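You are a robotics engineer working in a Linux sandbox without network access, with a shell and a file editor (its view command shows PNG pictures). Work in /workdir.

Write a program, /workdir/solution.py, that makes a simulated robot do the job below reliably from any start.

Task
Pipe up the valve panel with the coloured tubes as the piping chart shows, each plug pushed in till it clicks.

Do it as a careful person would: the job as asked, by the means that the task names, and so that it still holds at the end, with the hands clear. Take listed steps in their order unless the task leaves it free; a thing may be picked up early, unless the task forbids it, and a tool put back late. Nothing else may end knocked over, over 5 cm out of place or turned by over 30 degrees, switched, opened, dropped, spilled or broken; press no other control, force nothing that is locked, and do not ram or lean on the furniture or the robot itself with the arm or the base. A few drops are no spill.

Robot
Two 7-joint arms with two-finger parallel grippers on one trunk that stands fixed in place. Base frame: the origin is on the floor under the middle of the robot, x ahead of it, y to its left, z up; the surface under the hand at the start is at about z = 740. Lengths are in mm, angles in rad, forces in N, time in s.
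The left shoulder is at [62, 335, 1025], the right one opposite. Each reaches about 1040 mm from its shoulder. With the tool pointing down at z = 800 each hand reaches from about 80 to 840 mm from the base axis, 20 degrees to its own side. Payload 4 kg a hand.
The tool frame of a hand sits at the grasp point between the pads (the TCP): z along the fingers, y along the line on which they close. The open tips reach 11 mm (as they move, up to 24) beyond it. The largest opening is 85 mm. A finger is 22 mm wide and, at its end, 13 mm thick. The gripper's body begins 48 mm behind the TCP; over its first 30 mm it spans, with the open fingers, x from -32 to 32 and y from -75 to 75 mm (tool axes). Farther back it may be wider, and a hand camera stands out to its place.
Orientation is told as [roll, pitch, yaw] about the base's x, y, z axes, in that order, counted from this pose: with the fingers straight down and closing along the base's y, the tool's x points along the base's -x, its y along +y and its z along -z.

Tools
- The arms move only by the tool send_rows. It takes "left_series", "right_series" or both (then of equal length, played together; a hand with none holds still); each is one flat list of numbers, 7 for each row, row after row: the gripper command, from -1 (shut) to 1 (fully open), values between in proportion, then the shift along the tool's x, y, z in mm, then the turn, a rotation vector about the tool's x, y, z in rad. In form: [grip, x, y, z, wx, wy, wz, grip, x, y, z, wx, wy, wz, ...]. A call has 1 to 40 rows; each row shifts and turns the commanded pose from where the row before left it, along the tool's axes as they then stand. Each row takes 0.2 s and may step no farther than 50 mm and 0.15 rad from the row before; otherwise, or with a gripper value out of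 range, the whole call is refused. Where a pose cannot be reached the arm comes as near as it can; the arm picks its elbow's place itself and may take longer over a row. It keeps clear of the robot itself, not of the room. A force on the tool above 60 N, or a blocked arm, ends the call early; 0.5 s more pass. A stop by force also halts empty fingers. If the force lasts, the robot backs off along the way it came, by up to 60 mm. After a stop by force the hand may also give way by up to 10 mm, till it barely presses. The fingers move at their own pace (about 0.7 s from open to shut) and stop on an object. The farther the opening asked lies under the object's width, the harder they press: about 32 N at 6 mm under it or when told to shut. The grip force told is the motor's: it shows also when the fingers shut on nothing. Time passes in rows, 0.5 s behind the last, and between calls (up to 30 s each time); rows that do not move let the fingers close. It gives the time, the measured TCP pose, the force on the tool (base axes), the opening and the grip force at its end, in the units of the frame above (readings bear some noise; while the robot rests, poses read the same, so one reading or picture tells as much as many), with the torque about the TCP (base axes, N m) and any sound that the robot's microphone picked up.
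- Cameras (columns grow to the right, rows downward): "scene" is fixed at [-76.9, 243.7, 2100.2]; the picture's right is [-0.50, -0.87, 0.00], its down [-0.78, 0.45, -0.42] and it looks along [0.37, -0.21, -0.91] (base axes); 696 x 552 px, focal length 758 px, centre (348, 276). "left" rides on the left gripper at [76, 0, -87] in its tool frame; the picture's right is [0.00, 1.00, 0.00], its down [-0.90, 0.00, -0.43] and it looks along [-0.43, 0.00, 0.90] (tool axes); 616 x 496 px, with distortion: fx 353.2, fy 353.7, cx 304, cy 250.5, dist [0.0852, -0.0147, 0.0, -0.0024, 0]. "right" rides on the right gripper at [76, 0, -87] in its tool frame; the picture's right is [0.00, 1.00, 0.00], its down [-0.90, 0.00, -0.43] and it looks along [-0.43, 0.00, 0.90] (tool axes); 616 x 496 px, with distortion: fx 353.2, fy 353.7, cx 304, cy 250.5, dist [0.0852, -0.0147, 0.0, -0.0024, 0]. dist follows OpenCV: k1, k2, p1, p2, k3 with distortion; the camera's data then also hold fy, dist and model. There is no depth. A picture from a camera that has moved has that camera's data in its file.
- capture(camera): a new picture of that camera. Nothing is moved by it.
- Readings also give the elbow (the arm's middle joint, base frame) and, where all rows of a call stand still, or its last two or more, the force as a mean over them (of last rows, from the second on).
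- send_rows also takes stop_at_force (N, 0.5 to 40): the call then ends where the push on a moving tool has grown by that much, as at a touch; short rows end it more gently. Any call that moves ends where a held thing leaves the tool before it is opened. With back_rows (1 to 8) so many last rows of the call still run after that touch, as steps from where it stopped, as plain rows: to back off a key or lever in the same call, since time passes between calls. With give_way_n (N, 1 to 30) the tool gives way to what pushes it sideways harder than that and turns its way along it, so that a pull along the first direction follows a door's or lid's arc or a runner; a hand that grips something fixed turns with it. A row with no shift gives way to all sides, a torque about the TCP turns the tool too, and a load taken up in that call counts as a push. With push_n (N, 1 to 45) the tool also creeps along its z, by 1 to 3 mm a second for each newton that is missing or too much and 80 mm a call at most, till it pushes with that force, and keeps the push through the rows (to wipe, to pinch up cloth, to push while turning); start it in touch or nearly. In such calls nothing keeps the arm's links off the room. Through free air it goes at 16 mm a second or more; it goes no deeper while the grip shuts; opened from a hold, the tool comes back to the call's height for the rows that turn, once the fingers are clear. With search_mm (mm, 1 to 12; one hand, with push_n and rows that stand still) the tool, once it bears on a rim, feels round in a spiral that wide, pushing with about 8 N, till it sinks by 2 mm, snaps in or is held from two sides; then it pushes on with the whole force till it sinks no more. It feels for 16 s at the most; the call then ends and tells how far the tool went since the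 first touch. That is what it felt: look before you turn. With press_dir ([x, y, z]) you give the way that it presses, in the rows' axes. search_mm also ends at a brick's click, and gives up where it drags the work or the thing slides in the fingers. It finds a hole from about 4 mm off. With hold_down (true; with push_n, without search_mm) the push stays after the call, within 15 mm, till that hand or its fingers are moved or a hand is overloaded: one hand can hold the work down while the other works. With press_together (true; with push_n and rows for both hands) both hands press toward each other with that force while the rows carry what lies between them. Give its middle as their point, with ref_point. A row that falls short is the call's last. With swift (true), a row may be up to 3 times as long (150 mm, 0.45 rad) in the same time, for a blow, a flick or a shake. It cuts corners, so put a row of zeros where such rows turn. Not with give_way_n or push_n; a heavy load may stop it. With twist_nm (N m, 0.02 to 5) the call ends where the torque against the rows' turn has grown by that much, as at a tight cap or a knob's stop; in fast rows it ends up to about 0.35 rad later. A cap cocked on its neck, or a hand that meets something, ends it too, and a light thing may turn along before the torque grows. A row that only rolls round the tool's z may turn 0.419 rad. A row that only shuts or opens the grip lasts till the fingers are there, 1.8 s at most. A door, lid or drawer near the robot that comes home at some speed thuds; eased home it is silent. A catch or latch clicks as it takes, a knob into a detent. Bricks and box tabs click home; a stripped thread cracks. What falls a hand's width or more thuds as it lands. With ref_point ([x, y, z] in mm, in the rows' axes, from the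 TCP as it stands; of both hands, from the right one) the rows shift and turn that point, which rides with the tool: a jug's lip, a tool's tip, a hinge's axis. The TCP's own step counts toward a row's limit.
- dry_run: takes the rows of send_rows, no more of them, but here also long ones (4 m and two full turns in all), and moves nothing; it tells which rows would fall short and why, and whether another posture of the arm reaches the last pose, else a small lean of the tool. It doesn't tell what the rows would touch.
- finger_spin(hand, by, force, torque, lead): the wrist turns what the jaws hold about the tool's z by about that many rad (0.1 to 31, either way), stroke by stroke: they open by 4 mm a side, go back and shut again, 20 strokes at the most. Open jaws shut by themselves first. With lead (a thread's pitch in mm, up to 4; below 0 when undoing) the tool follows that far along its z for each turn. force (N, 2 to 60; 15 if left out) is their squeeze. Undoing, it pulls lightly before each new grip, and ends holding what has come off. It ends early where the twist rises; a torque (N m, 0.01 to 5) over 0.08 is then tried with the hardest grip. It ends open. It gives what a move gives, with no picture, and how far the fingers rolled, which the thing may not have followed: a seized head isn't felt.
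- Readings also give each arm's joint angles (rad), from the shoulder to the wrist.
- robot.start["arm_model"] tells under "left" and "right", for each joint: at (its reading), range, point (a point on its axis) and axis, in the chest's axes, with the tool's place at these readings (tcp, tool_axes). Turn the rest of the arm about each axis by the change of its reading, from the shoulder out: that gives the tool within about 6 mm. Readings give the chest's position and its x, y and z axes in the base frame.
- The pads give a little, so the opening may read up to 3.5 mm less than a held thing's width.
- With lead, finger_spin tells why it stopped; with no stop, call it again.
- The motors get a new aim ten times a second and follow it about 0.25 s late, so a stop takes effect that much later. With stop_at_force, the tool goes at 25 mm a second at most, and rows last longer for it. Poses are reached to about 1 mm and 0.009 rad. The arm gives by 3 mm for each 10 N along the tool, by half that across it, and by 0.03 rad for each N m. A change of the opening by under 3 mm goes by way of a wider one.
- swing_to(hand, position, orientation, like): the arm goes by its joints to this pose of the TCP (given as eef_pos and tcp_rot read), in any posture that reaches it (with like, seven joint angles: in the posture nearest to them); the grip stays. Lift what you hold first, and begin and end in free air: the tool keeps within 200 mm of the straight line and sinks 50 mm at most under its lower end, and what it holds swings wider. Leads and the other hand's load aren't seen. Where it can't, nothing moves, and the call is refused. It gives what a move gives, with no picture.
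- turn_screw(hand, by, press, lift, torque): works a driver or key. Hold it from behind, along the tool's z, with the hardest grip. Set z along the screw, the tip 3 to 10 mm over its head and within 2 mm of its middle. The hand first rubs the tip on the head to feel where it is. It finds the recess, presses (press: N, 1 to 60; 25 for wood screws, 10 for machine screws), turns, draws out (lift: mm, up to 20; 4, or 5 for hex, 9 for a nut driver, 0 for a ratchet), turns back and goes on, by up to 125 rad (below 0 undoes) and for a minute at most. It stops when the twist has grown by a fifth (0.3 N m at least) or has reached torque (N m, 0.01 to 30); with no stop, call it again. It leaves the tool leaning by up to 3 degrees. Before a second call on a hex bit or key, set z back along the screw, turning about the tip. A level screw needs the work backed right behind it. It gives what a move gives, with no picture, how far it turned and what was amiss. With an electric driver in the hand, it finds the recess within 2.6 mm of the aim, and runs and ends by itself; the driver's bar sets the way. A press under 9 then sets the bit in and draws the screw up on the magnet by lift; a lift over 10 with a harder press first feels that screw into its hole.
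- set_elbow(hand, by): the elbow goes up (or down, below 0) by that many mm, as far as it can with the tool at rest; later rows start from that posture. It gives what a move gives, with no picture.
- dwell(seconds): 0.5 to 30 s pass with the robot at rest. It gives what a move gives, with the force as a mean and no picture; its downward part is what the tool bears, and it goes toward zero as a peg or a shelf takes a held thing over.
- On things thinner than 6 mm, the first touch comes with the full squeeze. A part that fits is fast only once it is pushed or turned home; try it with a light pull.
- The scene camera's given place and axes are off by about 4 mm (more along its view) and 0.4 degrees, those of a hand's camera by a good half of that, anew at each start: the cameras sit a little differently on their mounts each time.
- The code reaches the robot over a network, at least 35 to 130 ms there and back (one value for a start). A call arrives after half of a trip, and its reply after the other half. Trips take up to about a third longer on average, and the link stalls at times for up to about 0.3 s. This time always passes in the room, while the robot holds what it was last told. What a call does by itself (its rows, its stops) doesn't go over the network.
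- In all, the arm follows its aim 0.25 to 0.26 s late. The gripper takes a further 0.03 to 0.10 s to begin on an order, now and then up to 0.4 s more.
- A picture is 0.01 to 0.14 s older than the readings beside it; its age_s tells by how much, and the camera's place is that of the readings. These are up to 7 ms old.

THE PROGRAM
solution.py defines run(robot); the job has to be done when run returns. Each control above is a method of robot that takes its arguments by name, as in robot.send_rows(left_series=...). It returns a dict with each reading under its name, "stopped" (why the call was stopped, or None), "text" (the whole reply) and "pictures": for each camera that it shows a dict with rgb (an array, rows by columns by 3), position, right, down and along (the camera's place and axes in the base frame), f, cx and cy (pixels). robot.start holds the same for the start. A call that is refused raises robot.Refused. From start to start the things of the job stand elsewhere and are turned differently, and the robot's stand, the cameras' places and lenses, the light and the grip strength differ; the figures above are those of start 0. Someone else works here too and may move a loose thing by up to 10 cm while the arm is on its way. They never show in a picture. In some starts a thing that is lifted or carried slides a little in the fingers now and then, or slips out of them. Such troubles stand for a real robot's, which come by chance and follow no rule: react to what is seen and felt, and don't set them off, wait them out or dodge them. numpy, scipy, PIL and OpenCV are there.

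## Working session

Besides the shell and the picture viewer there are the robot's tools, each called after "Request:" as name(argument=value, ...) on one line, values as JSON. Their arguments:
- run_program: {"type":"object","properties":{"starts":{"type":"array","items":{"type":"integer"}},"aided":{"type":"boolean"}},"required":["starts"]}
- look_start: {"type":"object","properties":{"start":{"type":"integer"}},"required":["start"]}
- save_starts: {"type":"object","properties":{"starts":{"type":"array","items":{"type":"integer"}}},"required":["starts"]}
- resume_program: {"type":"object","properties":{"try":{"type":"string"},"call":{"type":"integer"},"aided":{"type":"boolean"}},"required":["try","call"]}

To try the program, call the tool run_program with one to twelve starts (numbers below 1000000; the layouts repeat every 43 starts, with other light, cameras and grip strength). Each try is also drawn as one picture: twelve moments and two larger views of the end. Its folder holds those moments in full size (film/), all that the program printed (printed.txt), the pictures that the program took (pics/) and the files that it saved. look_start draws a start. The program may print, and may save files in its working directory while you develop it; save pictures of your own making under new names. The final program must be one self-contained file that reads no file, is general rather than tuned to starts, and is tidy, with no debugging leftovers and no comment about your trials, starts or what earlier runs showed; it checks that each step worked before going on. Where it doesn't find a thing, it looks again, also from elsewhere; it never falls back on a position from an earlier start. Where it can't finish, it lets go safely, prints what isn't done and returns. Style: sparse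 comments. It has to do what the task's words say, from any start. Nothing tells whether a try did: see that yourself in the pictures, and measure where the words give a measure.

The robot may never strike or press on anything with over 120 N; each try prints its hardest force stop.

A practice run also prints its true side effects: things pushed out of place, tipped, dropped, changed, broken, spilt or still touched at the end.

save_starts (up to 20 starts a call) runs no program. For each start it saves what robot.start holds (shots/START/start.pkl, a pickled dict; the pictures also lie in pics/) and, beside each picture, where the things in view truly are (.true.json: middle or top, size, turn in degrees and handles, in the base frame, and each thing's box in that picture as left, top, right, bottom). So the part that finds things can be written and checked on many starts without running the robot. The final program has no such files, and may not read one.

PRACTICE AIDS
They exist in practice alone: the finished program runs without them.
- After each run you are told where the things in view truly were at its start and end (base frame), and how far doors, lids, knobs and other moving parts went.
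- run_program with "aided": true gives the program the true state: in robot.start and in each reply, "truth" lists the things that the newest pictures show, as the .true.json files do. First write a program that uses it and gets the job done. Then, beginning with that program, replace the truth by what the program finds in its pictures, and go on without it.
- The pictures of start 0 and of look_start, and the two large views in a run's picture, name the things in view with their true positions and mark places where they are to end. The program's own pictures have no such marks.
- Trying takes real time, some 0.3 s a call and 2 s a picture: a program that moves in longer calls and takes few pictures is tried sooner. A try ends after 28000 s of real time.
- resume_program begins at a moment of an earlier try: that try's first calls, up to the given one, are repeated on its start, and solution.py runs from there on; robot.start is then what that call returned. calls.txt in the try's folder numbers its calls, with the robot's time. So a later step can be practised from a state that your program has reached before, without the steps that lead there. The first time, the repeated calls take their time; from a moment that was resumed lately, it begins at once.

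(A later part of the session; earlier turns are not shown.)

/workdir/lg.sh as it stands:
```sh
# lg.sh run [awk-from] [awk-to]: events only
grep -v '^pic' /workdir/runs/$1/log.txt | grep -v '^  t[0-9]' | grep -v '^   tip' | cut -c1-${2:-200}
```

```bash
cd /workdir && cat dev/job.py
```

```text
# Tool frame: the pin's direction in a slanted grip, and where the plug's middle sits.
PIN = np.array([np.sin(SLANT), 0.0, np.cos(SLANT)])
TABLE_GRIP = np.array([1.3, 0.0, 27.2])
AIR_GRIP = np.array([4.8, 0.0, 25.4])
OPEN = 26.0
# The gripper's outline as (half width, half thickness, z), with the fingers at OPEN.
GRIPPER = ((27, 11, 24), (29, 12, -5), (46, 13, -28), (54, 20, -45), (68, 20, -70), (45, 45, -80), (45, 45, -130), (50, 50, -200))
PARK = {'left': (np.array([480.0, 330.0, 1080.0]), leaning(np.radians(-80), SLANT)),
        'right': (np.array([500.0, -330.0, 1080.0]), leaning(np.radians(-40), np.radians(20)))}
POSTURE = {'left': [-0.5, 0.4, 0, 1.8, -0.8, 1.3, -1.0], 'right': [0.3, 0.3, 0, 1.6, 0.3, 1.1, 1.9]}
CHART = [('yellow', 1), ('yellow', 0), ('blue', 3), ('blue', 2), ('red', 4), ('red', 5)]


class Setback(Exception):
    pass


def holding(middle, axes, grip):
    """The tool pose at which a plug gripped at grip (tool frame) has its middle at middle."""
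    return middle - axes @ grip, axes


def raised(pose, height):
    return np.r_[pose[0][:2], max(pose[0][2], TABLE_Z + height)], pose[1]


def finger_mask(pose, middle):
    """A test for rays that meet a finger of the hand at pose before they get to middle."""
    def hidden(eye, rays):
        origin, d = (eye - pose[0]) @ pose[1], rays @ pose[1] + 1e-9
        hit = np.zeros(len(rays), bool)
        for side in (-1, 1):
            a, b = (([-11.5, 6.5 * side, -60] - origin) / d, ([11.5, 22 * side, 24.5] - origin) / d)
            enter, leave = np.minimum(a, b).max(1), np.maximum(a, b).min(1)
            hit |= (enter < leave) & (enter < rays @ (middle - eye) + 3)
        return hit
    return hidden


class Job:
    def __init__(self, robot):
        self.robot = robot
        self.arms = Arms(robot)
        self.mount = {hand: np.zeros(6) for hand in OTHER}
        self.white = {hand: np.ones(3) for hand in OTHER}
        self.grip = {}
        self.pin = {}
        self.failed_picks = []

    def view(self, hand, tag=''):
        picture = cap(self.arms, hand, tag, mount=self.mount[hand], white=self.white[hand], ports=getattr(self, 'ports', None), grip=dict(self.grip))['pictures'][hand]
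        return View(picture, self.mount[hand], self.white[hand])

    def spot(self, ahead, left, height):
        """A point measured from the middle of the front row of ports, at the table."""
        middle = self.ports[0].mean(0)
        return np.r_[middle[:2], TABLE_Z + height] + ahead * heading(self.yaw) + left * heading(self.yaw + np.pi / 2)

    def facing(self, yaw, tilt=45):
        return leaning(self.yaw + np.radians(yaw), np.radians(tilt))

    def holds(self, hand):
        return hand in self.grip and 10.5 < self.arms.opening(hand) < 17

    def check_grips(self):
        for hand in self.grip:
            if not self.holds(hand):
                raise Setback(f'the {hand} hand has no plug')

    def move(self, step=36.0, **paths):
        arrived = self.arms.move(step, **paths)
        self.check_grips()
        if not arrived:
            raise Setback('a move did not get there')

    def take(self, hand, grip):
        self.arms.set_gap(hand, 0)
        self.grip[hand], self.pin[hand] = grip, PIN
        self.check_grips()

    def let_go(self, hand, back=45):
        self.grip.pop(hand, None)
        self.arms.set_gap(hand, max(OPEN, self.arms.gap[hand]))
        p, axes = self.arms.pose(hand)
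        self.arms.move(18, **{hand: [(p - back * axes[:, 2], axes)]})

    def carrying(self, hand, middle, axes):
        """The pose near axes at which the hand's plug stands upright at middle."""
        return holding(middle, aligned(axes, self.pin[hand], -UP), self.grip[hand])

    def park(self, hand):
        arms = self.arms
        arms.move(**{hand: [raised(arms.pose(hand), 290)]})
        return arms.move(**{hand: [PARK[hand]]}) or arms.swing(hand, *PARK[hand], POSTURE[hand])

    def unfold(self):
        arms = self.arms
        arms.gap = dict.fromkeys(OTHER, OPEN)
        arms.move(**{hand: [raised(arms.pose(hand), 360)] for hand in OTHER})
        for hand in ('right', 'left'):
            p, axes = PARK[hand]
            if not any(arms.swing(hand, p + shift, axes, POSTURE[hand]) for shift in ([0, 0, 0], [50, 0, 50], [-40, 0, 80])):
                raise Setback(f'the {hand} arm cannot get into its working posture')

    def survey(self):
        arms, views = self.arms, {hand: [] for hand in OTHER}

        def look(hand, p, axes):
            if arms.move(**{hand: [(p, axes)]}):
                arms.rest()
                views[hand].append(self.view(hand, 's'))

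        rough = None
        for x, y, yaw, tilt in ((560, 50, -90, 0), (510, 0, -180, -20), (510, 130, -180, -20), (510, -130, -180, -20), (600, 0, -180, -20)):
            look('left', np.array([x, y, 1080.0]), leaning(*np.radians([yaw, tilt])))
            rough = find_panel(views['left']) if len(views['left']) > 1 else None
            if rough is not None:
                break
        if rough is None:
            raise Setback('the valve panel is not in sight')
        self.ports, self.yaw = port_grid(*rough), rough[2]
        look('left', self.spot(10, 20, 130), self.facing(-270, -35))
        look('left', self.spot(-10, 60, 170), self.facing(-180, -25))
        look('left', self.spot(30, 110, 150), self.facing(-80, 30))
        self.park('left')
        look('right', self.spot(20, -30, 200), self.facing(-90, -15))
        look('right', self.spot(-10, -30, 130), self.facing(-170, -35))
        look('right', self.spot(20, 0, 230), self.facing(-10, 0))
        look('right', self.spot(-20, 0, 115), self.facing(-10, 35))
        self.park('right')
        panel, self.mount = fit_panel(views, rough)
        self.ports, self.yaw = port_grid(*panel), panel[2]
        self.white = {hand: white_of(views[hand], self.ports) for hand in OTHER}
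        log('panel', panel, self.mount['left'] * [1, 1, 1, 57, 57, 57], self.mount['right'] * [1, 1, 1, 57, 57, 57], [len(v) for v in views.values()])  #D

    def meets_panel(self, pose, narrower=0.0):
        hull = np.array([[s * thick, t * (wide - narrower), z] for wide, thick, z in GRIPPER for s in (-1, 1) for t in (-1, 1)])
        ahead, left, height = ((pose[0] + hull @ pose[1].T - self.spot(0, 0, 0)) @ rotation(UP * self.yaw)).T
        return np.any((abs(left) < 180) & (((ahead > -42) & (height < 12)) | ((ahead > -33) & (height < 50)) | ((ahead > -14) & (height < 125))))

    def scan_table(self, sideways):
        views = []
        for left in sideways:
            if any(self.arms.move(left=[(self.spot(ahead, left, 350), self.facing(-180, tilt))]) for ahead, tilt in ((-160, 0), (-100, 8))):
                self.arms.rest()
                views.append(self.view('left', 't'))
        if not views:
            raise Setback('the table cannot be viewed')
        x, y, _ = self.spot(0, 0, 0)
        return TableMap(views, x - 350, x + 150, y - 450, y + 450)

    def slant_pose(self, middle, yaw):
        return holding(np.r_[middle[:2], LYING_Z], leaning(yaw + np.pi, -SLANT), TABLE_GRIP)

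    def slant_cost(self, table, middle, yaw):
        if self.meets_panel(self.slant_pose(middle, yaw)):
            return np.inf
        tried = sum(np.linalg.norm(middle - p) < 15 for p in self.failed_picks)
        return table.crowding(middle, yaw, np.arange(-20, 0, 1.5), np.arange(11, 28, 1.5)) + 0.03 * tried

    def descend(self, pose):
        """Bring the left hand's fingertips down until they touch the table."""
        p, axes = pose
        self.move(left=[(p + 40 * UP, axes), (p + 16 * UP, axes)])
        self.arms.nudge('left', p - 3 * UP - self.arms.pose('left')[0], rows=6, stop_at_force=2.5)
        height = self.arms.pose('left')[0][2] - p[2]
        log('touch', height)  #D
        if height > 7:
            raise Setback('the fingers came down on something')
        self.arms.nudge('left', UP)

    def lift(self, toward, tilt):
        """Lift the left hand's tube clear of the table, moving over its far end."""
        p, axes = self.arms.pose('left')
        self.move(20, left=[(p + 60 * UP, axes)])
        for share in (1, 0.6, 0.3, 0):
            top = np.r_[p[:2], TABLE_Z + 300] + share * toward
            top[0] = np.clip(top[0], self.spot(-170, 0, 0)[0], self.spot(-90, 0, 0)[0])
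            path = [(top, leaning(lean_of(axes, 'left')[0], tilt))]
            if self.arms.can_reach(left=path):
                return self.move(25, left=path)

    def pick_plug(self, colour, middle, yaw):
        """Grip a lying plug at a slant, leaning back over its tube; False if it is out of reach."""
        p, axes = self.slant_pose(middle, yaw)
        above = p + 70 * UP - 45 * heading(yaw)
        path = [(above + 100 * UP, axes), (above, axes)]
        if not self.arms.can_reach(left=path + [(p, axes)]):
            return False
        self.failed_picks.append(middle)
        self.move(left=path)
        self.arms.rest()
        view = self.view('left', 'p')
        table = TableMap([view], middle[0] - 70, middle[0] + 70, middle[1] - 70, middle[1] + 70)
        near = [(m, y) for m, y, _ in table.plugs(colour) if np.linalg.norm(m - middle) < 20 and abs(wrap(y - yaw)) < 0.5]
        if not near:
            raise Setback('the plug is no longer where it lay')
        middle, yaw = min(near, key=lambda plug: np.linalg.norm(plug[0] - middle))
        sight = PlugSight(view, colour, middle, heading(yaw), 5)
        middle, axis = fit_plug([sight], lambda x: (middle + [x[0], x[1], 0], heading(yaw + x[2])), np.array([2, 2, 0.05]))
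        yaw = np.arctan2(axis[1], axis[0])
        log('close', middle, np.degrees(yaw), np.array(sight.match(middle, axis)), 'cost', self.slant_cost(table, middle, yaw), truly(self.arms, middle))  #D
        if self.meets_panel(self.slant_pose(middle, yaw), 3):
            raise Setback('the plug lies too near the panel')
        self.descend(self.slant_pose(middle, yaw))
        self.take('left', TABLE_GRIP)
        self.lift(-200 * axis, -0.2)
        self.failed_picks.pop()
        return True

    def pinch_options(self, table, colour):
        """(cost, pose) of upright pinches on a tube, best near one of its ends."""
        plugs = [m for m, _, _ in table.plugs(colour)]
        options = []
        for point, yaw in table.strands(colour):
            from_plug = min([np.linalg.norm(point - m) for m in plugs], default=100)
            cost = (table.crowding(point, yaw, np.arange(-13, 14, 2), np.arange(5, 22, 1.5)) + abs(from_plug - 45) / 3000
                    + 0.02 * sum(np.linalg.norm(point - p) < 15 for p in self.failed_picks))
            yaw = min((yaw, yaw + np.pi), key=lambda a: abs(wrap(a + np.radians(120))))
            away = rotation(heading(yaw) * 0.2 * np.sign(np.sin(yaw - self.yaw)) * -1)
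            for extra, axes in ((0, leaning(yaw, 0)), (0.01, away @ leaning(yaw, 0))):
                pose = np.r_[point[:2], TABLE_Z + 100 * extra + 0.5] - 24 * axes[:, 2], axes
                if not self.meets_panel(pose, 6):
                    options.append((cost + extra, point, pose))
                    break
        return sorted(options, key=lambda option: option[0])

    def pinch_tube(self, colour, point, pose):
        """Lift a tube whose plugs are hemmed in by the tube itself; False if it is out of reach."""
        arms = self.arms
        p, axes = pose
        above = p + 90 * UP - 25 * axes[:, 0]
        if not arms.can_reach(left=[(above + 90 * UP, axes), (above, axes), pose]):
            return False
        self.failed_picks.append(point)
        arms.gap['left'] = 14
        self.move(left=[(above + 90 * UP, axes), (above, axes)])
        arms.rest()
        table = TableMap([self.view('left', 'n')], point[0] - 70, point[0] + 70, point[1] - 70, point[1] + 70)
        near = [option for option in self.pinch_options(table, colour)
                if np.linalg.norm(option[1] - point) < 10 and np.linalg.norm(rotvec(axes.T @ option[2][1])) < 0.5]
        if not near:
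            raise Setback('the tube is no longer where it lay')
        self.descend(near[0][2])
        arms.set_gap('left', 0)
        log('pinch', near[0][1], arms.opening('left'))  #D
        self.lift(np.r_[0, self.spot(0, 0, 0)[1] - p[1], 0].clip(-150, 150), 0)
        if arms.opening('left') < 0.8:
            raise Setback('the tube is not in the fingers')
        return True

    def pick(self, colour):
        """Lift a tube of this colour with the left hand, if possible by a plug."""
        for sideways, limit in (([0], 0.04), ([130, -130], 0.15)):
            table = self.scan_table(sideways)
            plugs = sorted(((self.slant_cost(table, m, yaw), m, yaw) for m, yaw, _ in table.plugs(colour)), key=lambda plug: plug[0])
            pinches = self.pinch_options(table, colour) if limit > 0.1 else []
            log('plugs', *[np.r_[c, m[:2], np.degrees(yaw)] for c, m, yaw in plugs], 'pinch', *[np.r_[c, m[:2]] for c, m, _ in pinches[:1]])  #D
            if pinches:
                limit = min(limit, pinches[0][0] + 0.06)
            if any(self.pick_plug(colour, m, yaw) for cost, m, yaw in plugs if cost < limit):
                return
            if any(self.pinch_tube(colour, point, pose) for _, point, pose in pinches[:60:6]):
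                return
        raise Setback(f'no {colour} tube can be picked up')

    def find_hanging(self, colour, around, span):
        """The middle of the plug that hangs near around, or None."""
        views = [self.view(hand, 'h') for hand in OTHER]
        volume = around + np.mgrid[-span[0]:span[0]:3, -span[0]:span[0]:3, -span[1]:span[1]:3].reshape(3, -1).T
        volume = volume[(volume[:, 2] > TABLE_Z + 30) & ((volume - self.spot(0, 0, 0)) @ heading(self.yaw) < -25)]
        score = 1
        for view in views:
            size = 4 * view.focal[0] / np.linalg.norm(around - view.eye)
            score = score * view.sample(ndimage.gaussian_filter(view.likeness(colour), size), volume)
        middle = volume[score.argmax()] - 3.5 * UP
        sights = [PlugSight(v, colour, middle, -UP, 10) for v in views]
        middle, axis = fit_plug(sights, lambda x: (middle + x, -UP), np.full(3, 5.0))
        body, pin = np.array([sight.match(middle, axis) for sight in sights]).T
        log('hanging', middle, float(score.max()), body, pin, truly(self.arms, middle))  #D
        return middle if body.min() > 0.45 and pin.max() > 0.35 else None

    def settled_plug(self, colour, around, span):
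        last, misses = None, 0
        for _ in range(14):
            self.arms.rest(0.5 if last is None else 1.1)
            self.check_grips()
            middle = self.find_hanging(colour, around, span)
            misses += middle is None
            if misses > 3:
                break
            if middle is not None and last is not None and np.linalg.norm(middle - last) < 2:
                return (middle + last) / 2
            last = middle
        raise Setback('no plug hangs still under the hand')

    def hand_over(self, colour, giver):
        """The giver lets the tube's free end hang, and the other hand takes that plug in the air."""
        arms, taker = self.arms, OTHER[giver]
        yaw = {'left': -80, 'right': 10}
        place = np.maximum(self.spot(-105, 60, 85), [400, 40, 0])
        if giver in self.grip:
            tilt = 33 if giver == 'left' else 20
            over = place + 195 * UP - (50 if giver == 'left' else 35) * heading(self.yaw + np.radians(yaw[giver]))
            self.move(25, **{giver: [holding(over, self.facing(yaw[giver], tilt), self.grip[giver])]})
        else:
            self.move(25, **{giver: [(place + 250 * UP, self.facing(yaw[giver], 0))]})
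            place = place + 40 * UP
        axes = self.facing(yaw[taker])
        back = -heading(self.yaw + np.radians(yaw[taker]))
        arms.gap[taker] = 44
        watch = holding(place + 85 * back + 40 * UP - 15 * axes[:, 1], axes, AIR_GRIP)
        self.move(**{taker: [(watch[0] + 60 * UP + [0, 120 if taker == 'left' else -140, 0], axes), watch]})
        arms.rest(1)
        middle = self.find_hanging(colour, place, (70, 70))
        if middle is None:
            middle = self.settled_plug(colour, place, (90, 90))
        self.move(**{taker: [holding(middle + 50 * back + 15 * UP, axes, AIR_GRIP)]})
        middle = self.settled_plug(colour, middle, (40, 20))
        self.move(15, **{taker: [holding(middle + 25 * back, axes, AIR_GRIP), holding(middle, axes, AIR_GRIP)]})
        self.take(taker, AIR_GRIP)

    def port_yaw(self, hand, port):
        if hand == 'left':
            return -80
        return np.clip(np.degrees(np.arctan2(port[1] + 335, port[0] - 62)) - 45, -20, 0)

    def watch_pose(self, hand, port):
        """Where a hand's camera sees the other hand's pin over this port from the side."""
        yaw, side = (-75, -25) if hand == 'left' else (self.port_yaw(hand, port), 40)
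        axes = self.facing(yaw)
        return holding(port + 105 * UP - 138 * heading(self.yaw + np.radians(yaw)) + side * axes[:, 1], axes, AIR_GRIP)

    def centred(self, view, port):
        """Shift the view so that the port's ring, or failing that its neighbours, appear where they should."""
        for ports in ([port], self.ports.reshape(12, 3)[np.linalg.norm(self.ports.reshape(12, 3) - port, axis=1) < 120]):
            shifts = [view.project(ring) - view.project(p) for p in ports for ring in [find_ring(view, p)] if ring is not None]
            if shifts:
                self.shifts.append(np.median(shifts, 0).round(1).tolist() + [len(ports)])  #D
                view.centre = view.centre + np.median(shifts, 0)
                break
        return view

    def gauge(self, hand, colour, port, before):
        """Measure the plug in the hand against the port's ring with both cameras."""
        self.arms.rest()
        self.check_grips()
        p, axes = self.arms.pose(hand)
        grip, pin = self.grip[hand], self.pin[hand]
        self.shifts = []  #D
        views = [self.centred(self.view(camera, 'g'), port) for camera in (hand, OTHER[hand])]
        middle, axis = p + axes @ grip, axes @ pin
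        sights = [PlugSight(view, colour, middle, axis, 10, finger_mask((p, axes), middle), background)
                  for view, background in zip(views, (None, before))]

        def place(x):
            return middle + x[:3], axes @ rotation([0, x[3], 0]) @ pin

        found, lean = fit_plug(sights, place, np.array([1.5, 1.5, 1.5, 0.03]))
        free = np.arctan2(*(lean @ axes)[::2]) - SLANT  #D
        if lean @ axis > np.cos(0.07):
            found, lean = fit_plug(sights, lambda x: place(np.r_[x, 0]), np.full(3, 1.5))
        self.grip[hand], self.pin[hand] = (found - p) @ axes, lean @ axes
        log('gauge tip', found + PIN_TIP * lean - port, 'grip', self.grip[hand], 'turn', round(np.degrees(free)), self.shifts, np.array([s.match(found, lean) for s in sights]).ravel(), truly(self.arms, found))  #D
        return np.linalg.norm((found + PIN_TIP * lean - port)[:2]) + 25 * np.linalg.norm(axis - lean)

    def depth(self, hand, port):
        p, axes = self.arms.pose(hand)
        return port[2] + PIN_TIP - (p + axes @ self.grip[hand])[2]

    def press(self, hand, port):
        """Push down step by step, yielding sideways, until the plug clicks or will go no farther."""
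        arms = self.arms
        heard = len(arms.sounds)
        clicked = False
        for _ in range(16):
            force = arms.force(hand)
            log('   tip', [0, 0, -round(self.depth(hand, port), 1)])  #D
            if clicked or force[2] > 19 or (force[2] > 9 and self.depth(hand, port) < 4):
                break
            arms.nudge(hand, np.r_[0.5 * force[:2], -2.5], rest=3)
            self.check_grips()
            clicked = any('snap' in sound for sound in arms.sounds[heard:])
        if clicked:
            arms.nudge(hand, np.r_[0.5 * force[:2], -2.0], rest=3)
        log('INSERT', hand, arms.sounds[heard:])  #D
        arms.nudge(hand, 0.7 * arms.force(hand), rest=2)
        return clicked

    def insert(self, hand, colour, port, before):
        arms = self.arms
        axes = self.facing(self.port_yaw(hand, port))
        ahead = heading(lean_of(axes, hand)[0])
        for probe in (0, 0, 3, -3, 6, -6):
            self.move(20, **{hand: [self.carrying(hand, port + (PIN_TIP + 13) * UP, axes)]})
            for _ in range(3):
                error = self.gauge(hand, colour, port, before)
                self.move(**{hand: [self.carrying(hand, port + (PIN_TIP + 9) * UP, axes)]})
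                if error < 2:
                    break
            arms.nudge(hand, probe * ahead - 9 * UP, rows=3, rest=3)
            for regrip in range(3):
                if self.press(hand, port):
                    return self.let_go(hand)
                if self.depth(hand, port) < 4.5 or regrip == 2:
                    break
                # The fingertips have met the block before the click: grip higher.
                arms.set_gap(hand, 22)
                arms.nudge(hand, 4 * UP, rest=1)
                self.take(hand, self.grip[hand] + 4 * PIN)
            arms.nudge(hand, (self.depth(hand, port) + 10) * UP, rows=4)
            self.check_grips()
        self.fumbled = hand
        raise Setback('the plug does not click in')

    def bring(self, front, rear):
        """With a plug in each hand, bring the left one over the rear port and the right one to watch."""
        left, right = self.facing(-80), self.facing(self.port_yaw('right', front))
        p, axes = self.arms.pose('right')
        high = np.r_[(p + axes @ self.grip['right'])[:2], TABLE_Z + 230]
        watch = self.watch_pose('right', rear)
        self.move(25, left=[self.carrying('left', high + rear - front, left)],
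                  right=[self.carrying('right', high - 25 * heading(self.yaw), right)])
        self.move(25, left=[self.carrying('left', rear + 184 * UP, left)], right=[raised(watch, 250)])
        self.move(25, left=[self.carrying('left', rear + 80 * UP, left)], right=[watch])

    def unplug(self, port):
        pose = holding(port + 7.5 * UP, self.facing(-80), TABLE_GRIP)
        outside = pose[0] - 50 * pose[1][:, 2], pose[1]
        self.arms.gap['left'] = 30
        self.move(left=[raised(outside, 290), outside])
        self.move(12, left=[pose])
        self.take('left', TABLE_GRIP)
        self.arms.nudge('left', 30 * UP, rows=8)
        self.seated = False
        self.move(20, left=[raised(self.arms.pose('left'), 330)])

    def regroup(self, front):
        """After a setback: free the hands that hold no plug and get everything up into clear air."""
        arms = self.arms
        if self.seated and self.holds('right'):
            arms.move(20, right=[raised(arms.pose('right'), 125)])
            arms.move(20, right=[self.carrying('right', front - 70 * heading(self.yaw) - 10 * UP, arms.pose('right')[1])])
            self.let_go('right')
        if all(map(self.holds, OTHER)):
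            arms.move(25, **{hand: [raised(arms.pose(hand), 250)] for hand in OTHER})
            self.let_go(self.fumbled, 70)
        for hand in OTHER:
            if not self.holds(hand):
                self.let_go(hand)
                self.park(hand)
        for hand in self.grip:
            arms.move(20, **{hand: [raised(arms.pose(hand), 320)]})

    def connect(self, colour, front, rear):
        self.seated, self.fumbled, self.failed_picks = False, 'right', []
        for _ in range(10):
            try:
                if self.seated:
                    self.unplug(rear)
                if not self.grip:
                    self.pick(colour)
                if 'right' not in self.grip:
                    self.hand_over(colour, 'left')
                if 'left' not in self.grip:
                    self.let_go('left')
                    self.park('left')
                    self.move(20, right=[raised(self.arms.pose('right'), 290)])
                    self.hand_over(colour, 'right')
                self.bring(front, rear)
                self.arms.rest()
                self.insert('left', colour, rear, self.view('right', 'b'))
                self.seated = True
                p, axes = self.arms.pose('left')
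                self.move(25, left=[(p - 50 * axes[:, 2], axes), self.watch_pose('left', front)])
                self.move(25, right=[self.carrying('right', front + 90 * UP, self.facing(self.port_yaw('right', front)))])
                self.arms.rest()
                self.insert('right', colour, front, self.view('left', 'b'))
                p, axes = self.arms.pose('right')
                self.arms.move(right=[(p - 70 * axes[:, 2], axes)])
                self.view('right', 'd')  #D
                self.park('right')
                self.arms.move(left=[raised(self.arms.pose('left'), 290)])
                return True
            except Setback as setback:
                log('SETBACK t%.0f' % self.arms.state['clock'], setback, [self.arms.opening(h) for h in OTHER])  #D
                cap(self.arms, 'scene', 'x')  #D
                self.regroup(front)
        return False


def run(robot):
    job = Job(robot)
    job.unfold()
    job.survey()
    for column in sorted(range(6), key=lambda k: -CHART[k][1]):
        colour, rear = CHART[column]
        log('=== TUBE', column + 1, colour, 't%.0f' % job.arms.state['clock'])  #D
        if not job.connect(colour, job.ports[0, column], job.ports[1, rear]):
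            print('FAILED', column + 1)
            break
    job.park('left')
    job.arms.move(right=[(job.spot(-90, 0, 220), job.facing(0, 20))])  #D
    job.view('right', 'e')  #D
```

```bash
cd /workdir && cat dev/panel.py dev/plugs.py; cat build.sh show.py lf.sh prof.py
```

```text
TABLE_Z = 740.0
PANEL_HEIGHT, PORT_PITCH, ROW_GAP = 46.0, 56.0, 92.0


def port_grid(x, y, yaw):
    """Ports as [row, column]: front row first, columns from the robot's left."""
    back, right = heading(yaw), heading(yaw - np.pi / 2)
    return (np.array([x, y, TABLE_Z + PANEL_HEIGHT]) + (np.arange(2) - 0.5)[:, None, None] * ROW_GAP * back
            + (np.arange(6) - 2.5)[:, None] * PORT_PITCH * right)


def ring_response(view, grid, step):
    """How much each point of a level grid looks like the middle of a port's blue ring."""
    k = np.arange(-int(12 / step), int(12 / step) + 1) * step
    r = np.hypot(*np.meshgrid(k, k))
    ring, inner, outer = (np.clip((half - abs(r - mid)) / step + 0.5, 0, 1) for mid, half in ((7, 1.3), (0, 4.5), (10.8, 1.2)))
    blue = view.sample(view.blueness(), grid).astype(np.float32)
    ring, inner, outer = (cv2.filter2D(blue, -1, (m / m.sum()).astype(np.float32)) for m in (ring, inner, outer))
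    return ring - np.maximum(outer, (inner + outer) / 2)


def find_panel(views):
    grid = plane(350, 850, -450, 450, TABLE_Z + PANEL_HEIGHT)
    response = np.max([ndimage.maximum_filter(ring_response(v, grid, 1.0), 5) for v in views], 0)
    smooth = ndimage.gaussian_filter(response, 2)
    peaks = grid[(smooth == ndimage.maximum_filter(smooth, 15)) & (response > 0.03)]
    best, found = 0, None
    for yaw in np.radians(np.arange(-40, 40.1, 0.5)):
        layout = port_grid(0, 0, yaw).reshape(12, 3)[:, :2]
        middles = (peaks[:, None, :2] - layout).reshape(-1, 2)
        cells = middles[:, None] + layout - grid[0, 0, :2]
        score = ndimage.map_coordinates(np.minimum(smooth, 0.08), [cells[..., 0], cells[..., 1]], order=1).sum(1)
        if len(score) and score.max() > best:
            best, found = score.max(), np.r_[middles[score.argmax()], yaw]
    if found is None:
        return None
    seen = [any(find_ring(view, port, 12) is not None for view in views) for port in port_grid(*found).reshape(12, 3)]
    return found if sum(seen) >= 11 else None


def find_ring(view, port, reach=7.0):
    """Where the ring near a port appears, as a point at the port's height; None if it is not seen."""
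    step, half = 0.5, reach + 13
    grid = plane(port[0] - half, port[0] + half, port[1] - half, port[1] + half, port[2], step)
    response = ring_response(view, grid, step)
    response[np.linalg.norm(grid - port, axis=2) > reach] = 0
    weight = np.maximum(0, response - 0.8 * response.max())
    seen = (grid * weight[..., None]).sum((0, 1)) / max(weight.sum(), 1e-9)
    return seen if response.max() > 0.035 and np.linalg.norm(seen - port) < reach - 1 else None


def fit_panel(views, rough):
    """Fit the port grid and both cameras' mounts to the rings seen; views maps hand to pictures."""
    ports = port_grid(*rough).reshape(12, 3)
    sightings = []
    for k, hand in enumerate(views):
        for view in views[hand]:
            rings = {i: find_ring(view, port, 12) for i, port in enumerate(ports)}
            rings = {i: view.project(ring) for i, ring in rings.items() if ring is not None}
            if rings:
                sightings.append((k, view, list(rings), np.array(list(rings.values()))))
    mount_error, reading_error = np.repeat([2.0, 0.004], 3), np.repeat([0.7, 0.002], 3)
    spread = np.r_[50, 50, 1, np.tile(mount_error, 2), np.tile(reading_error, len(sightings))]

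    def misfit(x):
        grid, errors, offsets = port_grid(*(rough + x[:3])).reshape(12, 3), [x / spread], x[3:].reshape(-1, 6)
        for i, (k, view, which, pixels) in enumerate(sightings):
            view.remount(offsets[k] + offsets[2 + i])
            errors.append(np.arcsinh((view.project(grid[which]) - pixels) / 0.5).ravel())
        return np.concatenate(errors)

    x = optimize.least_squares(misfit, np.zeros(len(spread)), x_scale=spread).x
    return rough + x[:3], dict(zip(views, x[3:15].reshape(2, 6)))


def white_of(views, ports):
    """A camera's colour cast, from the grey front block between the ports."""
    between = (ports[0, 1:] + ports[0, :-1]) / 2
    greys = np.vstack([np.stack([v.sample(v.rgb[..., k], between) for k in range(3)], -1) for v in views])
    grey = np.median(greys[greys.sum(1) > 0.6 * greys.sum(1).max()], 0)
    return grey / grey.mean()


# A plug along its axis, from its middle toward the pin's tip.
BODY_BACK, BODY_FRONT, PIN_TIP = -14.5, 7.5, 20.5
BODY_RADIUS, PIN_RADIUS = 7.1, 3.0
LYING_Z = TABLE_Z + 6.5
COLOURS = ('red', 'blue', 'yellow')


class TableMap:
    """The tubes' colours as they lie on the table, merged from some views."""

    def __init__(self, views, x0, x1, y0, y1):
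        self.grid = plane(x0, x1, y0, y1, LYING_Z)
        rating = []
        for view in views:
            sight = np.ones(view.rgb.shape[:2], np.float32)
            sight[FINGER_ROW:] = 0.01
            down = (view.eye[2] - LYING_Z) / np.linalg.norm(self.grid - view.eye, axis=2)
            rating.append(view.sample(cv2.erode(sight, np.ones((9, 9)), borderValue=0), self.grid) * down)
        self.known = np.max(rating, 0) > 0.1
        choice = np.argmax(rating, 0)
        self.layers = {c: np.choose(choice, [v.sample(v.likeness(c), self.grid) for v in views]) for c in COLOURS + ('brass',)}
        self.anything = np.max(list(self.layers.values()), 0)

    def at(self, layer, middle, yaw, along, across):
        """Values on a patch laid out from plugs' middles, along and across their axes."""
        s, w = (v.ravel() for v in np.meshgrid(along, across))
        c, n = np.cos(yaw)[..., None], np.sin(yaw)[..., None]
        x = (middle[..., 0] - self.grid[0, 0, 0])[..., None] + s * c - w * n
        y = (middle[..., 1] - self.grid[0, 0, 1])[..., None] + s * n + w * c
        return ndimage.map_coordinates(layer, [x, y], order=1)

    def plugs(self, colour):
        """(middle, yaw of the pin, score) of each lying plug of this colour."""
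        paint, brass = self.layers[colour], self.layers['brass']
        thick = ndimage.gaussian_filter(paint, 4)
        peaks = (thick == ndimage.maximum_filter(thick, 7)) & (thick > 0.6)
        yaw = np.radians(np.arange(0, 360, 4.0))[:, None]
        found = []
        for peak in self.grid[peaks][np.argsort(-thick[peaks])][:40]:
            near = peak + plane(-4, 5, -4, 5, 0, 1.0).reshape(-1, 3)
            middle = near + 3.5 * np.stack([np.cos(yaw), np.sin(yaw), 0 * yaw], -1)

            def mean(layer, along, across):
                return self.at(layer, middle, yaw, along, across).mean(-1)

            body = mean(paint, np.linspace(-13, 6, 6), [-5.5, -2, 2, 5.5])
            score = (body - 0.4 * mean(paint, np.linspace(-13, 6, 4), [-9.5, 9.5])
                     - 0.4 * mean(paint, [-17, 10.5], [-6.5, 6.5]) - 0.3 * mean(paint, [-18.5, -17], [-1, 1])
                     + 0.4 * mean(brass, [10, 13, 16, 18], [-1, 1]) + 0.3 * mean(paint, [-23, -26, -29, -32], [0])
                     - 0.15 * mean(paint, [25, 29, 33], [0]))
            i, j = np.unravel_index(score.argmax(), score.shape)
            if score[i, j] > 0.85 and body[i, j] > 0.7:
                found.append((middle[i, j], yaw[i, 0], score[i, j]))
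        found.sort(key=lambda plug: -plug[2])
        return [a for i, a in enumerate(found) if all(np.linalg.norm(a[0] - b[0]) > 12 for b in found[:i])]

    def strands(self, colour):
        """(point, yaw) along the lying tubes of this colour."""
        paint = self.layers[colour]
        points = self.grid[::2, ::2][paint[::2, ::2] > 0.6]
        if not len(points):
            return []
        yaw = np.radians(np.arange(0, 180, 7.5))[:, None]
        along = np.arange(-18, 19, 4)
        score = self.at(paint, points, yaw, along, [0]).mean(-1) - self.at(paint, points, yaw, along, [-5, 5]).mean(-1)
        return [(p, yaw[i, 0]) for p, i, best in zip(points, score.argmax(0), score.max(0)) if best > 0.6]

    def crowding(self, middle, yaw, along, across):
        """How much of the two patches where fingers would land is covered by tubes."""
        return self.at(self.anything, middle, np.array(yaw), along, np.r_[-across, across]).mean()


class PlugSight:
    """The pixels of one view around a plug, to be matched with its outline."""

    def __init__(self, view, colour, middle, axis, margin, hidden=None, before=None):
        ends = view.project(middle + np.outer([BODY_BACK, PIN_TIP], axis))
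        self.pixel = np.linalg.norm(middle - view.eye) / view.focal[0]
        reach = (BODY_RADIUS + margin) / self.pixel
        low = np.maximum(ends.min(0) - reach, 0).astype(int)
        high = np.minimum(ends.max(0) + reach, view.rgb.shape[1::-1]).astype(int)
        stride = 2 if self.pixel < 0.4 else 1
        pixels = np.mgrid[low[0]:max(high[0], low[0]):stride, low[1]:max(high[1], low[1]):stride].reshape(2, -1).T
        self.eye, self.rays = view.eye, view.rays(pixels) if len(pixels) else np.zeros((0, 3))
        keep = np.ones(len(pixels), bool) if hidden is None else ~hidden(self.eye, self.rays)
        if before is not None:
            clutter = cv2.dilate(np.maximum(before.likeness(colour), before.likeness('brass')), np.ones((3, 3)))
            keep &= clutter[pixels[:, 1], pixels[:, 0]] < 0.3
        self.rays, (u, v) = self.rays[keep], pixels[keep].T
        self.paint = view.likeness(colour)[v, u]
        self.brass = cv2.morphologyEx(view.likeness('brass'), cv2.MORPH_CLOSE, np.ones((3, 3)))[v, u]

    def outline(self, middle, axis, blur):
        normal = np.cross(self.rays, axis)
        cos = np.maximum(np.linalg.norm(normal, axis=1), 0.05)
        sin, offset = self.rays @ axis, self.eye - middle
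        across = abs(normal @ offset) / cos
        along = (offset @ axis - sin * (self.rays @ offset)) / cos ** 2
        cap = np.sqrt(np.maximum(BODY_RADIUS ** 2 - across ** 2, 0)) * abs(sin)
        body = np.minimum(BODY_RADIUS - across, np.minimum(along - BODY_BACK, BODY_FRONT - along) * cos + cap)
        pin = PIN_RADIUS - np.hypot(across, (along - np.clip(along, BODY_FRONT, PIN_TIP - PIN_RADIUS)) * cos)
        return [0.5 + 0.5 * np.tanh(d / max(blur, self.pixel)) for d in (body, pin)]

    def misfit(self, middle, axis, blur):
        body, pin = self.outline(middle, axis, blur)
        return np.r_[(self.paint - body) * (1 - pin), (self.brass - pin) * (1 - body)]

    def match(self, middle, axis):
        """Shares of the body's and the pin's outline that show the right colour."""
        body, pin = self.outline(middle, axis, 0)
        return [seen @ share / (share.sum() + 5) for seen, share in ((self.paint, body * (1 - pin)), (self.brass, pin * (1 - body)))]


def fit_plug(sights, place, spread):
    """Fit place(x) -> (middle, axis) to the sights; spread is how far each x is expected to stray from 0."""
    x = np.zeros(len(spread))
    for blur in (2.5, 1.2, 0.5):
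        x = optimize.least_squares(lambda x: np.concatenate([s.misfit(*place(x), blur) for s in sights] + [x / spread]),
                                   x, x_scale=spread, max_nfev=25, ftol=1e-4).x
    return place(x)
cd /workdir; cat dev/core.py dev/dbg.py dev/view.py dev/panel.py dev/plugs.py dev/job.py > solution.py; python3 -m py_compile solution.py
import pickle,sys,glob,cv2
from mont import mont
d=sys.argv[1]; ims=[]
for a in sys.argv[4:]:
    fs=sorted(glob.glob(f'runs/{d}/c{int(a):03d}_*.pkl' if a.isdigit() else f'runs/{d}/c*_{a}.pkl'))
    for f in fs:
        im=list(pickle.load(open(f,'rb'))['pictures'].values())[0]['rgb'][...,::-1].copy()
        cv2.putText(im,f.split('/')[-1][:-4],(4,16),0,.55,(0,255,255),1); ims.append(im)
mont(ims,int(sys.argv[2]),'v/a.png',float(sys.argv[3]))
grep -v '^pic' /workdir/runs/$1/log.txt | sed 's/ q \[[^]]*\] ez [0-9]*//' | awk -v a=$2 -v b=$3 '/^  t[0-9]/{t=substr($1,2)+0} t>=a&&t<=b' | cut -c1-${4:-170}
import re,sys
L=open(f'runs/{sys.argv[1]}/log.txt').read().splitlines(); out=[]
for a,b in zip(L,L[1:]):
    if b.startswith('   tip'):
        F=eval(re.search(r'F (\[[^]]*\])',a)[1]); z=eval(b[7:])
        out.append('%.0f:(%.0f %.0f %.0f)'%(z[2],*F))
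    if b.startswith('INSERT'): print(b[7:],*out); out=[]
```

```bash
cd /workdir && sh lf.sh 017_start1 95 140 220; for s in 2 7 8 11 13; do echo == $s; sh lg.sh 017_start$s 170 | uniq -f2 | tail -22; done
```

```text
  t96.5 l [471.2, -259.8, 825.9] [-265, -45] F [-0.8, -0.5, -0.3] o 14.8
  t100.3 l [452.7, -57.2, 1040.2] [-265, -12] F [0.3, 0.0, -0.7] o 14.8
  t107.7 l [428.7, 101.6, 1043.6] [-77, 33] F [-0.2, -0.7, 0.4] o 15.6
  t111.1 r [361.7, -154.8, 958.6] [8, 42] F [-0.8, 0.0, -0.2] o 43.9
SETBACK t111 a move did not get there [15.6, 43.9]
  t111.9 r [362.0, -155.0, 958.8] [8, 42] F [0.1, 0.04, -0.26] o 43.9
  t114.0 r [330.1, -159.3, 991.4] [8, 42] F [-0.1, 0.1, 0.1] o 43.9
  t115.7 r [332.3, -158.9, 1029.0] [8, 42] F [-0.3, -0.2, -0.4] o 43.9
  t118.8 r [499.2, -330.2, 1081.9] [-40, 20] F [0.6, 0.6, 0.5] o 43.9
  t119.5 l [427.8, 102.4, 1061.2] [-77, 33] F [0.3, 0.0, -0.5] o 14.9
  t120.3 l [427.8, 101.2, 1041.6] [-77, 33] F [0.1, -0.3, -1.2] o 14.9
  t123.7 r [362.9, -153.9, 958.2] [8, 43] F [-0.1, -0.5, -0.6] o 43.9
SETBACK t124 a move did not get there [14.9, 43.9]
  t124.5 r [363.0, -154.2, 958.5] [8, 43] F [0.19, -0.13, 0.03] o 43.9
  t126.5 r [332.1, -157.2, 992.2] [8, 43] F [-0.4, 0.6, 0.8] o 43.9
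  t128.4 r [333.1, -159.3, 1028.8] [8, 43] F [0.0, -0.6, -0.2] o 43.9
  t131.4 r [499.7, -331.0, 1081.0] [-40, 20] F [-0.1, 0.1, 0.3] o 43.9
  t132.2 l [427.6, 101.7, 1061.1] [-77, 33] F [0.7, 0.2, -0.2] o 14.9
  t133.0 l [426.2, 101.1, 1043.8] [-77, 33] F [0.3, -0.3, -0.7] o 14.9
  t135.9 r [360.8, -157.4, 960.4] [8, 42] F [-0.3, -0.3, 0.6] o 43.9
SETBACK t136 a move did not get there [14.9, 43.9]
  t136.7 r [360.9, -157.5, 960.5] [8, 42] F [-0.12, -0.15, 0.1] o 43.9
  t138.7 r [331.1, -162.0, 993.6] [8, 42] F [-0.2, -0.3, 0.1] o 43.9
== 2
hanging [470.16, 63.34, 821.88] 0.84 [0.65, 0.62] [0.0, 0.0] TRUE [-1.2, -2.3, 6.1] tilt 30
hanging [470.16, 63.29, 821.9] 0.84 [0.65, 0.62] [0.0, 0.0] TRUE [-1.2, -2.3, 6.1] tilt 30
hanging [470.14, 63.28, 821.88] 0.84 [0.65, 0.62] [0.0, 0.0] TRUE [-1.1, -2.3, 6.1] tilt 30
SETBACK t734 no plug hangs still under the hand [15.1, 43.8]
hanging [469.42, 62.49, 821.98] 0.84 [0.66, 0.62] [0.0, 0.0] TRUE [-2.4, -1.5, 6.0] tilt 30
hanging [469.42, 62.47, 821.92] 0.83 [0.66, 0.63] [0.0, 0.0] TRUE [-2.4, -1.5, 6.1] tilt 30
hanging [469.42, 62.5, 821.95] 0.82 [0.66, 0.62] [0.0, 0.0] TRUE [-2.4, -1.5, 6.1] tilt 30
hanging [469.42, 62.5, 821.97] 0.82 [0.66, 0.62] [0.0, 0.0] TRUE [-2.4, -1.5, 6.0] tilt 30
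hanging [469.41, 62.6, 822.03] 0.82 [0.66, 0.62] [0.0, 0.0] TRUE [-2.4, -1.6, 6.0] tilt 30
SETBACK t756 no plug hangs still under the hand [14.8, 43.8]
hanging [469.79, 63.0, 824.03] 0.83 [0.65, 0.63] [0.0, 0.0] TRUE [-2.8, -3.0, 5.0] tilt 30
hanging [469.8, 62.97, 824.0] 0.82 [0.65, 0.63] [0.0, 0.0] TRUE [-2.8, -3.0, 5.0] tilt 30
hanging [469.8, 62.99, 824.04] 0.82 [0.65, 0.63] [0.0, 0.0] TRUE [-2.8, -3.0, 5.0] tilt 30
hanging [469.79, 62.96, 824.0] 0.82 [0.65, 0.63] [0.0, 0.0] TRUE [-2.8, -3.0, 5.0] tilt 30
hanging [469.8, 62.97, 824.0] 0.82 [0.65, 0.63] [0.0, 0.0] TRUE [-2.8, -3.0, 5.0] tilt 30
SETBACK t778 no plug hangs still under the hand [14.8, 43.8]
hanging [468.23, 61.82, 823.19] 0.82 [0.66, 0.62] [0.0, 0.0] TRUE [-1.2, -0.8, 5.8] tilt 30
hanging [468.19, 61.93, 823.26] 0.83 [0.65, 0.62] [0.0, 0.0] TRUE [-1.2, -0.9, 5.7] tilt 30
hanging [468.19, 61.92, 823.21] 0.83 [0.66, 0.62] [0.0, 0.0] TRUE [-1.2, -0.9, 5.8] tilt 30
hanging [468.19, 61.86, 823.19] 0.83 [0.65, 0.62] [0.0, 0.0] TRUE [-1.2, -0.9, 5.8] tilt 30
hanging [468.2, 61.89, 823.22] 0.83 [0.66, 0.62] [0.0, 0.0] TRUE [-1.2, -0.9, 5.8] tilt 30
SETBACK t800 no plug hangs still under the hand [14.8, 43.8]
== 7
hanging [397.96, 93.78, 819.67] 0.84 [0.62, 0.66] [0.0, 0.0] TRUE [-1.0, 0.2, 5.3] tilt 26
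hanging [397.93, 93.75, 819.65] 0.84 [0.62, 0.66] [0.0, 0.0] TRUE [-0.9, 0.2, 5.4] tilt 26
hanging [397.96, 93.79, 819.68] 0.84 [0.62, 0.67] [0.0, 0.0] TRUE [-1.0, 0.2, 5.3] tilt 26
SETBACK t756 no plug hangs still under the hand [12.9, 44.1]
hanging [398.52, 93.62, 821.51] 0.85 [0.62, 0.66] [0.0, 0.0] TRUE [-0.5, -0.6, 5.5] tilt 26
hanging [398.65, 93.68, 821.37] 0.84 [0.62, 0.66] [0.0, 0.0] TRUE [-0.6, -0.7, 5.6] tilt 26
hanging [398.63, 93.64, 821.5] 0.84 [0.62, 0.66] [0.0, 0.0] TRUE [-0.6, -0.6, 5.5] tilt 26
hanging [398.62, 93.62, 821.46] 0.84 [0.62, 0.66] [0.0, 0.0] TRUE [-0.6, -0.6, 5.5] tilt 26
hanging [398.63, 93.64, 821.51] 0.84 [0.62, 0.66] [0.0, 0.0] TRUE [-0.6, -0.6, 5.5] tilt 26
SETBACK t778 no plug hangs still under the hand [12.9, 44.1]
hanging [399.22, 93.89, 822.84] 0.84 [0.63, 0.66] [0.0, 0.0] TRUE [-0.2, -0.9, 5.2] tilt 26
hanging [399.32, 93.93, 822.8] 0.84 [0.63, 0.66] [0.0, 0.0] TRUE [-0.3, -0.9, 5.2] tilt 26
hanging [399.33, 93.95, 822.79] 0.84 [0.63, 0.66] [0.0, 0.0] TRUE [-0.3, -0.9, 5.2] tilt 26
hanging [399.32, 93.93, 822.79] 0.84 [0.63, 0.66] [0.0, 0.0] TRUE [-0.3, -0.9, 5.2] tilt 26
hanging [399.33, 93.94, 822.81] 0.84 [0.63, 0.66] [0.0, 0.0] TRUE [-0.3, -0.9, 5.2] tilt 26
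SETBACK t800 no plug hangs still under the hand [12.9, 44.1]
hanging [399.62, 95.47, 819.24] 0.84 [0.64, 0.67] [0.0, 0.0] TRUE [-1.6, -0.5, 6.8] tilt 27
hanging [399.63, 95.43, 819.2] 0.86 [0.64, 0.67] [0.0, 0.0] TRUE [-1.6, -0.4, 6.8] tilt 27
hanging [399.63, 95.45, 819.22] 0.86 [0.63, 0.67] [0.0, 0.0] TRUE [-1.6, -0.4, 6.8] tilt 27
hanging [399.62, 95.45, 819.2] 0.86 [0.64, 0.67] [0.0, 0.0] TRUE [-1.6, -0.5, 6.8] tilt 27
hanging [399.63, 95.45, 819.19] 0.85 [0.63, 0.67] [0.0, 0.0] TRUE [-1.6, -0.5, 6.8] tilt 27
SETBACK t822 no plug hangs still under the hand [12.9, 44.1]
== 8
close [392.37, -219.63, 746.5] -92.53 [0.91, 0.81] cost 0.03 TRUE [-0.4, 0.6, -0.5] tilt 90
touch 0.19
NOREACH right [306.0, 28.0, 886.0] [13.0, 45.0] right hand would fall short: row 6 (row 6: joint 4 at its end (1 is at the shoulder); short by 18.0 mm and 0.052 rad; anot
SETBACK t103 a move did not get there [14.9, 26.0]
NOREACH right [306.0, 28.0, 886.0] [13.0, 45.0] right hand would fall short: row 6 (row 6: joint 4 at its end (1 is at the shoulder); short by 17.0 mm and 0.052 rad; anot
SETBACK t111 a move did not get there [14.9, 44.0]
NOREACH right [306.0, 28.0, 886.0] [13.0, 45.0] right hand would fall short: row 6 (row 6: joint 4 at its end (1 is at the shoulder); short by 18.0 mm and 0.052 rad; anot
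SETBACK t118 a move did not get there [14.9, 44.0]
NOREACH right [306.0, 28.0, 886.0] [13.0, 45.0] right hand would fall short: row 6 (row 6: joint 4 at its end (1 is at the shoulder); short by 22.0 mm and 0.07 rad; anoth
SETBACK t125 a move did not get there [14.9, 44.0]
NOREACH right [306.0, 28.0, 886.0] [13.0, 45.0] right hand would fall short: row 6 (row 6: joint 4 at its end (1 is at the shoulder); short by 17.0 mm and 0.052 rad; anot
SETBACK t133 a move did not get there [14.9, 44.0]
NOREACH right [306.0, 28.0, 886.0] [13.0, 45.0] right hand would fall short: row 6 (row 6: joint 4 at its end (1 is at the shoulder); short by 18.0 mm and 0.052 rad; anot
SETBACK t140 a move did not get there [14.9, 44.0]
NOREACH right [306.0, 28.0, 886.0] [13.0, 45.0] right hand would fall short: row 6 (row 6: joint 4 at its end (1 is at the shoulder); short by 18.0 mm and 0.052 rad; anot
SETBACK t147 a move did not get there [14.9, 44.0]
NOREACH right [306.0, 28.0, 886.0] [13.0, 45.0] right hand would fall short: row 6 (row 6: joint 4 at its end (1 is at the shoulder); short by 17.0 mm and 0.052 rad; anot
SETBACK t155 a move did not get there [14.9, 44.0]
NOREACH right [306.0, 28.0, 886.0] [13.0, 45.0] right hand would fall short: row 6 (row 6: joint 4 at its end (1 is at the shoulder); short by 17.0 mm and 0.052 rad; anot
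SETBACK t162 a move did not get there [14.9, 44.0]
NOREACH right [306.0, 28.0, 886.0] [13.0, 45.0] right hand would fall short: row 6 (row 6: joint 4 at its end (1 is at the shoulder); short by 18.0 mm and 0.052 rad; anot
SETBACK t169 a move did not get there [14.9, 44.0]
== 11
hanging [483.75, 84.4, 819.89] 0.88 [0.81, 0.73] [0.28, 0.02] TRUE [-55.7, 18.6, -73.9] tilt 90
hanging [483.74, 84.38, 819.87] 0.88 [0.81, 0.73] [0.29, 0.01] TRUE [-55.7, 18.6, -73.9] tilt 90
hanging [483.76, 84.4, 819.91] 0.88 [0.81, 0.73] [0.29, 0.02] TRUE [-55.8, 18.6, -73.9] tilt 90
SETBACK t338 no plug hangs still under the hand [44.4, 13.2]
hanging [483.66, 84.12, 819.91] 0.89 [0.8, 0.74] [0.25, 0.01] TRUE [-55.7, 18.9, -73.9] tilt 90
hanging [483.6, 84.15, 819.79] 0.86 [0.8, 0.73] [0.25, 0.01] TRUE [-55.6, 18.8, -73.8] tilt 90
hanging [483.59, 84.16, 819.83] 0.87 [0.8, 0.74] [0.24, 0.01] TRUE [-55.6, 18.8, -73.8] tilt 90
hanging [483.67, 84.2, 819.71] 0.87 [0.8, 0.74] [0.24, 0.01] TRUE [-55.7, 18.8, -73.7] tilt 90
hanging [483.59, 84.16, 819.89] 0.87 [0.8, 0.74] [0.25, 0.01] TRUE [-55.6, 18.8, -73.9] tilt 90
SETBACK t368 no plug hangs still under the hand [44.4, 13.2]
hanging [482.6, 84.71, 819.41] 0.88 [0.81, 0.73] [0.27, 0.04] TRUE [-54.6, 18.3, -73.4] tilt 90
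hanging [482.6, 84.7, 819.44] 0.86 [0.81, 0.73] [0.28, 0.04] TRUE [-54.6, 18.3, -73.4] tilt 90
hanging [482.61, 84.72, 819.4] 0.86 [0.81, 0.73] [0.27, 0.04] TRUE [-54.6, 18.3, -73.4] tilt 90
hanging [482.6, 84.71, 819.41] 0.86 [0.81, 0.73] [0.27, 0.05] TRUE [-54.6, 18.3, -73.4] tilt 90
hanging [482.6, 84.7, 819.4] 0.86 [0.81, 0.73] [0.27, 0.04] TRUE [-54.6, 18.3, -73.4] tilt 90
SETBACK t398 no plug hangs still under the hand [44.4, 13.2]
hanging [481.63, 86.05, 820.11] 0.85 [0.81, 0.72] [0.28, 0.05] TRUE [-53.6, 17.0, -74.1] tilt 90
hanging [481.61, 86.06, 820.14] 0.88 [0.81, 0.72] [0.28, 0.05] TRUE [-53.6, 16.9, -74.1] tilt 90
hanging [481.62, 86.07, 820.1] 0.89 [0.81, 0.72] [0.28, 0.07] TRUE [-53.6, 16.9, -74.1] tilt 90
hanging [481.63, 86.04, 820.08] 0.88 [0.81, 0.71] [0.28, 0.07] TRUE [-53.6, 17.0, -74.1] tilt 90
hanging [481.63, 86.04, 820.1] 0.88 [0.81, 0.72] [0.28, 0.07] TRUE [-53.6, 17.0, -74.1] tilt 90
SETBACK t428 no plug hangs still under the hand [44.4, 13.2]
== 13
close [381.36, 140.33, 746.5] 99.78 [0.91, 0.77] cost 0.03 TRUE [-36.4, 30.7, -0.5] tilt 90
touch -0.21
NOREACH right [305.0, 11.0, 886.0] [8.0, 45.0] right hand would fall short: row 6 (row 6: joint 4 at its end (1 is at the shoulder); short by 18.0 mm and 0.052 rad; anoth
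SETBACK t117 a move did not get there [15.3, 26.0]
NOREACH right [305.0, 11.0, 886.0] [8.0, 45.0] right hand would fall short: row 6 (row 6: joint 4 at its end (1 is at the shoulder); short by 17.0 mm and 0.052 rad; anoth
SETBACK t124 a move did not get there [15.3, 44.0]
NOREACH right [305.0, 11.0, 886.0] [8.0, 45.0] right hand would fall short: row 6 (row 6: joint 4 at its end (1 is at the shoulder); short by 17.0 mm and 0.052 rad; anoth
SETBACK t131 a move did not get there [15.0, 44.0]
NOREACH right [305.0, 11.0, 886.0] [8.0, 45.0] right hand would fall short: row 6 (row 6: joint 4 at its end (1 is at the shoulder); short by 23.0 mm and 0.07 rad; anothe
SETBACK t138 a move did not get there [15.0, 44.0]
NOREACH right [305.0, 11.0, 886.0] [8.0, 45.0] right hand would fall short: row 6 (row 6: joint 4 at its end (1 is at the shoulder); short by 27.0 mm and 0.087 rad; anoth
SETBACK t145 a move did not get there [15.0, 44.0]
NOREACH right [305.0, 11.0, 886.0] [8.0, 45.0] right hand would fall short: row 6 (row 6: joint 4 at its end (1 is at the shoulder); short by 23.0 mm and 0.07 rad; anothe
SETBACK t152 a move did not get there [15.0, 44.0]
NOREACH right [305.0, 11.0, 886.0] [8.0, 45.0] right hand would fall short: row 6 (row 6: joint 4 at its end (1 is at the shoulder); short by 27.0 mm and 0.087 rad; anoth
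SETBACK t159 a move did not get there [15.0, 44.0]
NOREACH right [305.0, 11.0, 886.0] [8.0, 45.0] right hand would fall short: row 6 (row 6: joint 4 at its end (1 is at the shoulder); short by 27.0 mm and 0.087 rad; anoth
SETBACK t166 a move did not get there [15.0, 44.0]
NOREACH right [305.0, 11.0, 886.0] [8.0, 45.0] right hand would fall short: row 6 (row 6: joint 4 at its end (1 is at the shoulder); short by 18.0 mm and 0.052 rad; anoth
SETBACK t173 a move did not get there [15.0, 44.0]
NOREACH right [305.0, 11.0, 886.0] [8.0, 45.0] right hand would fall short: row 6 (row 6: joint 4 at its end (1 is at the shoulder); short by 23.0 mm and 0.07 rad; anothe
SETBACK t180 a move did not get there [15.0, 44.0]
```

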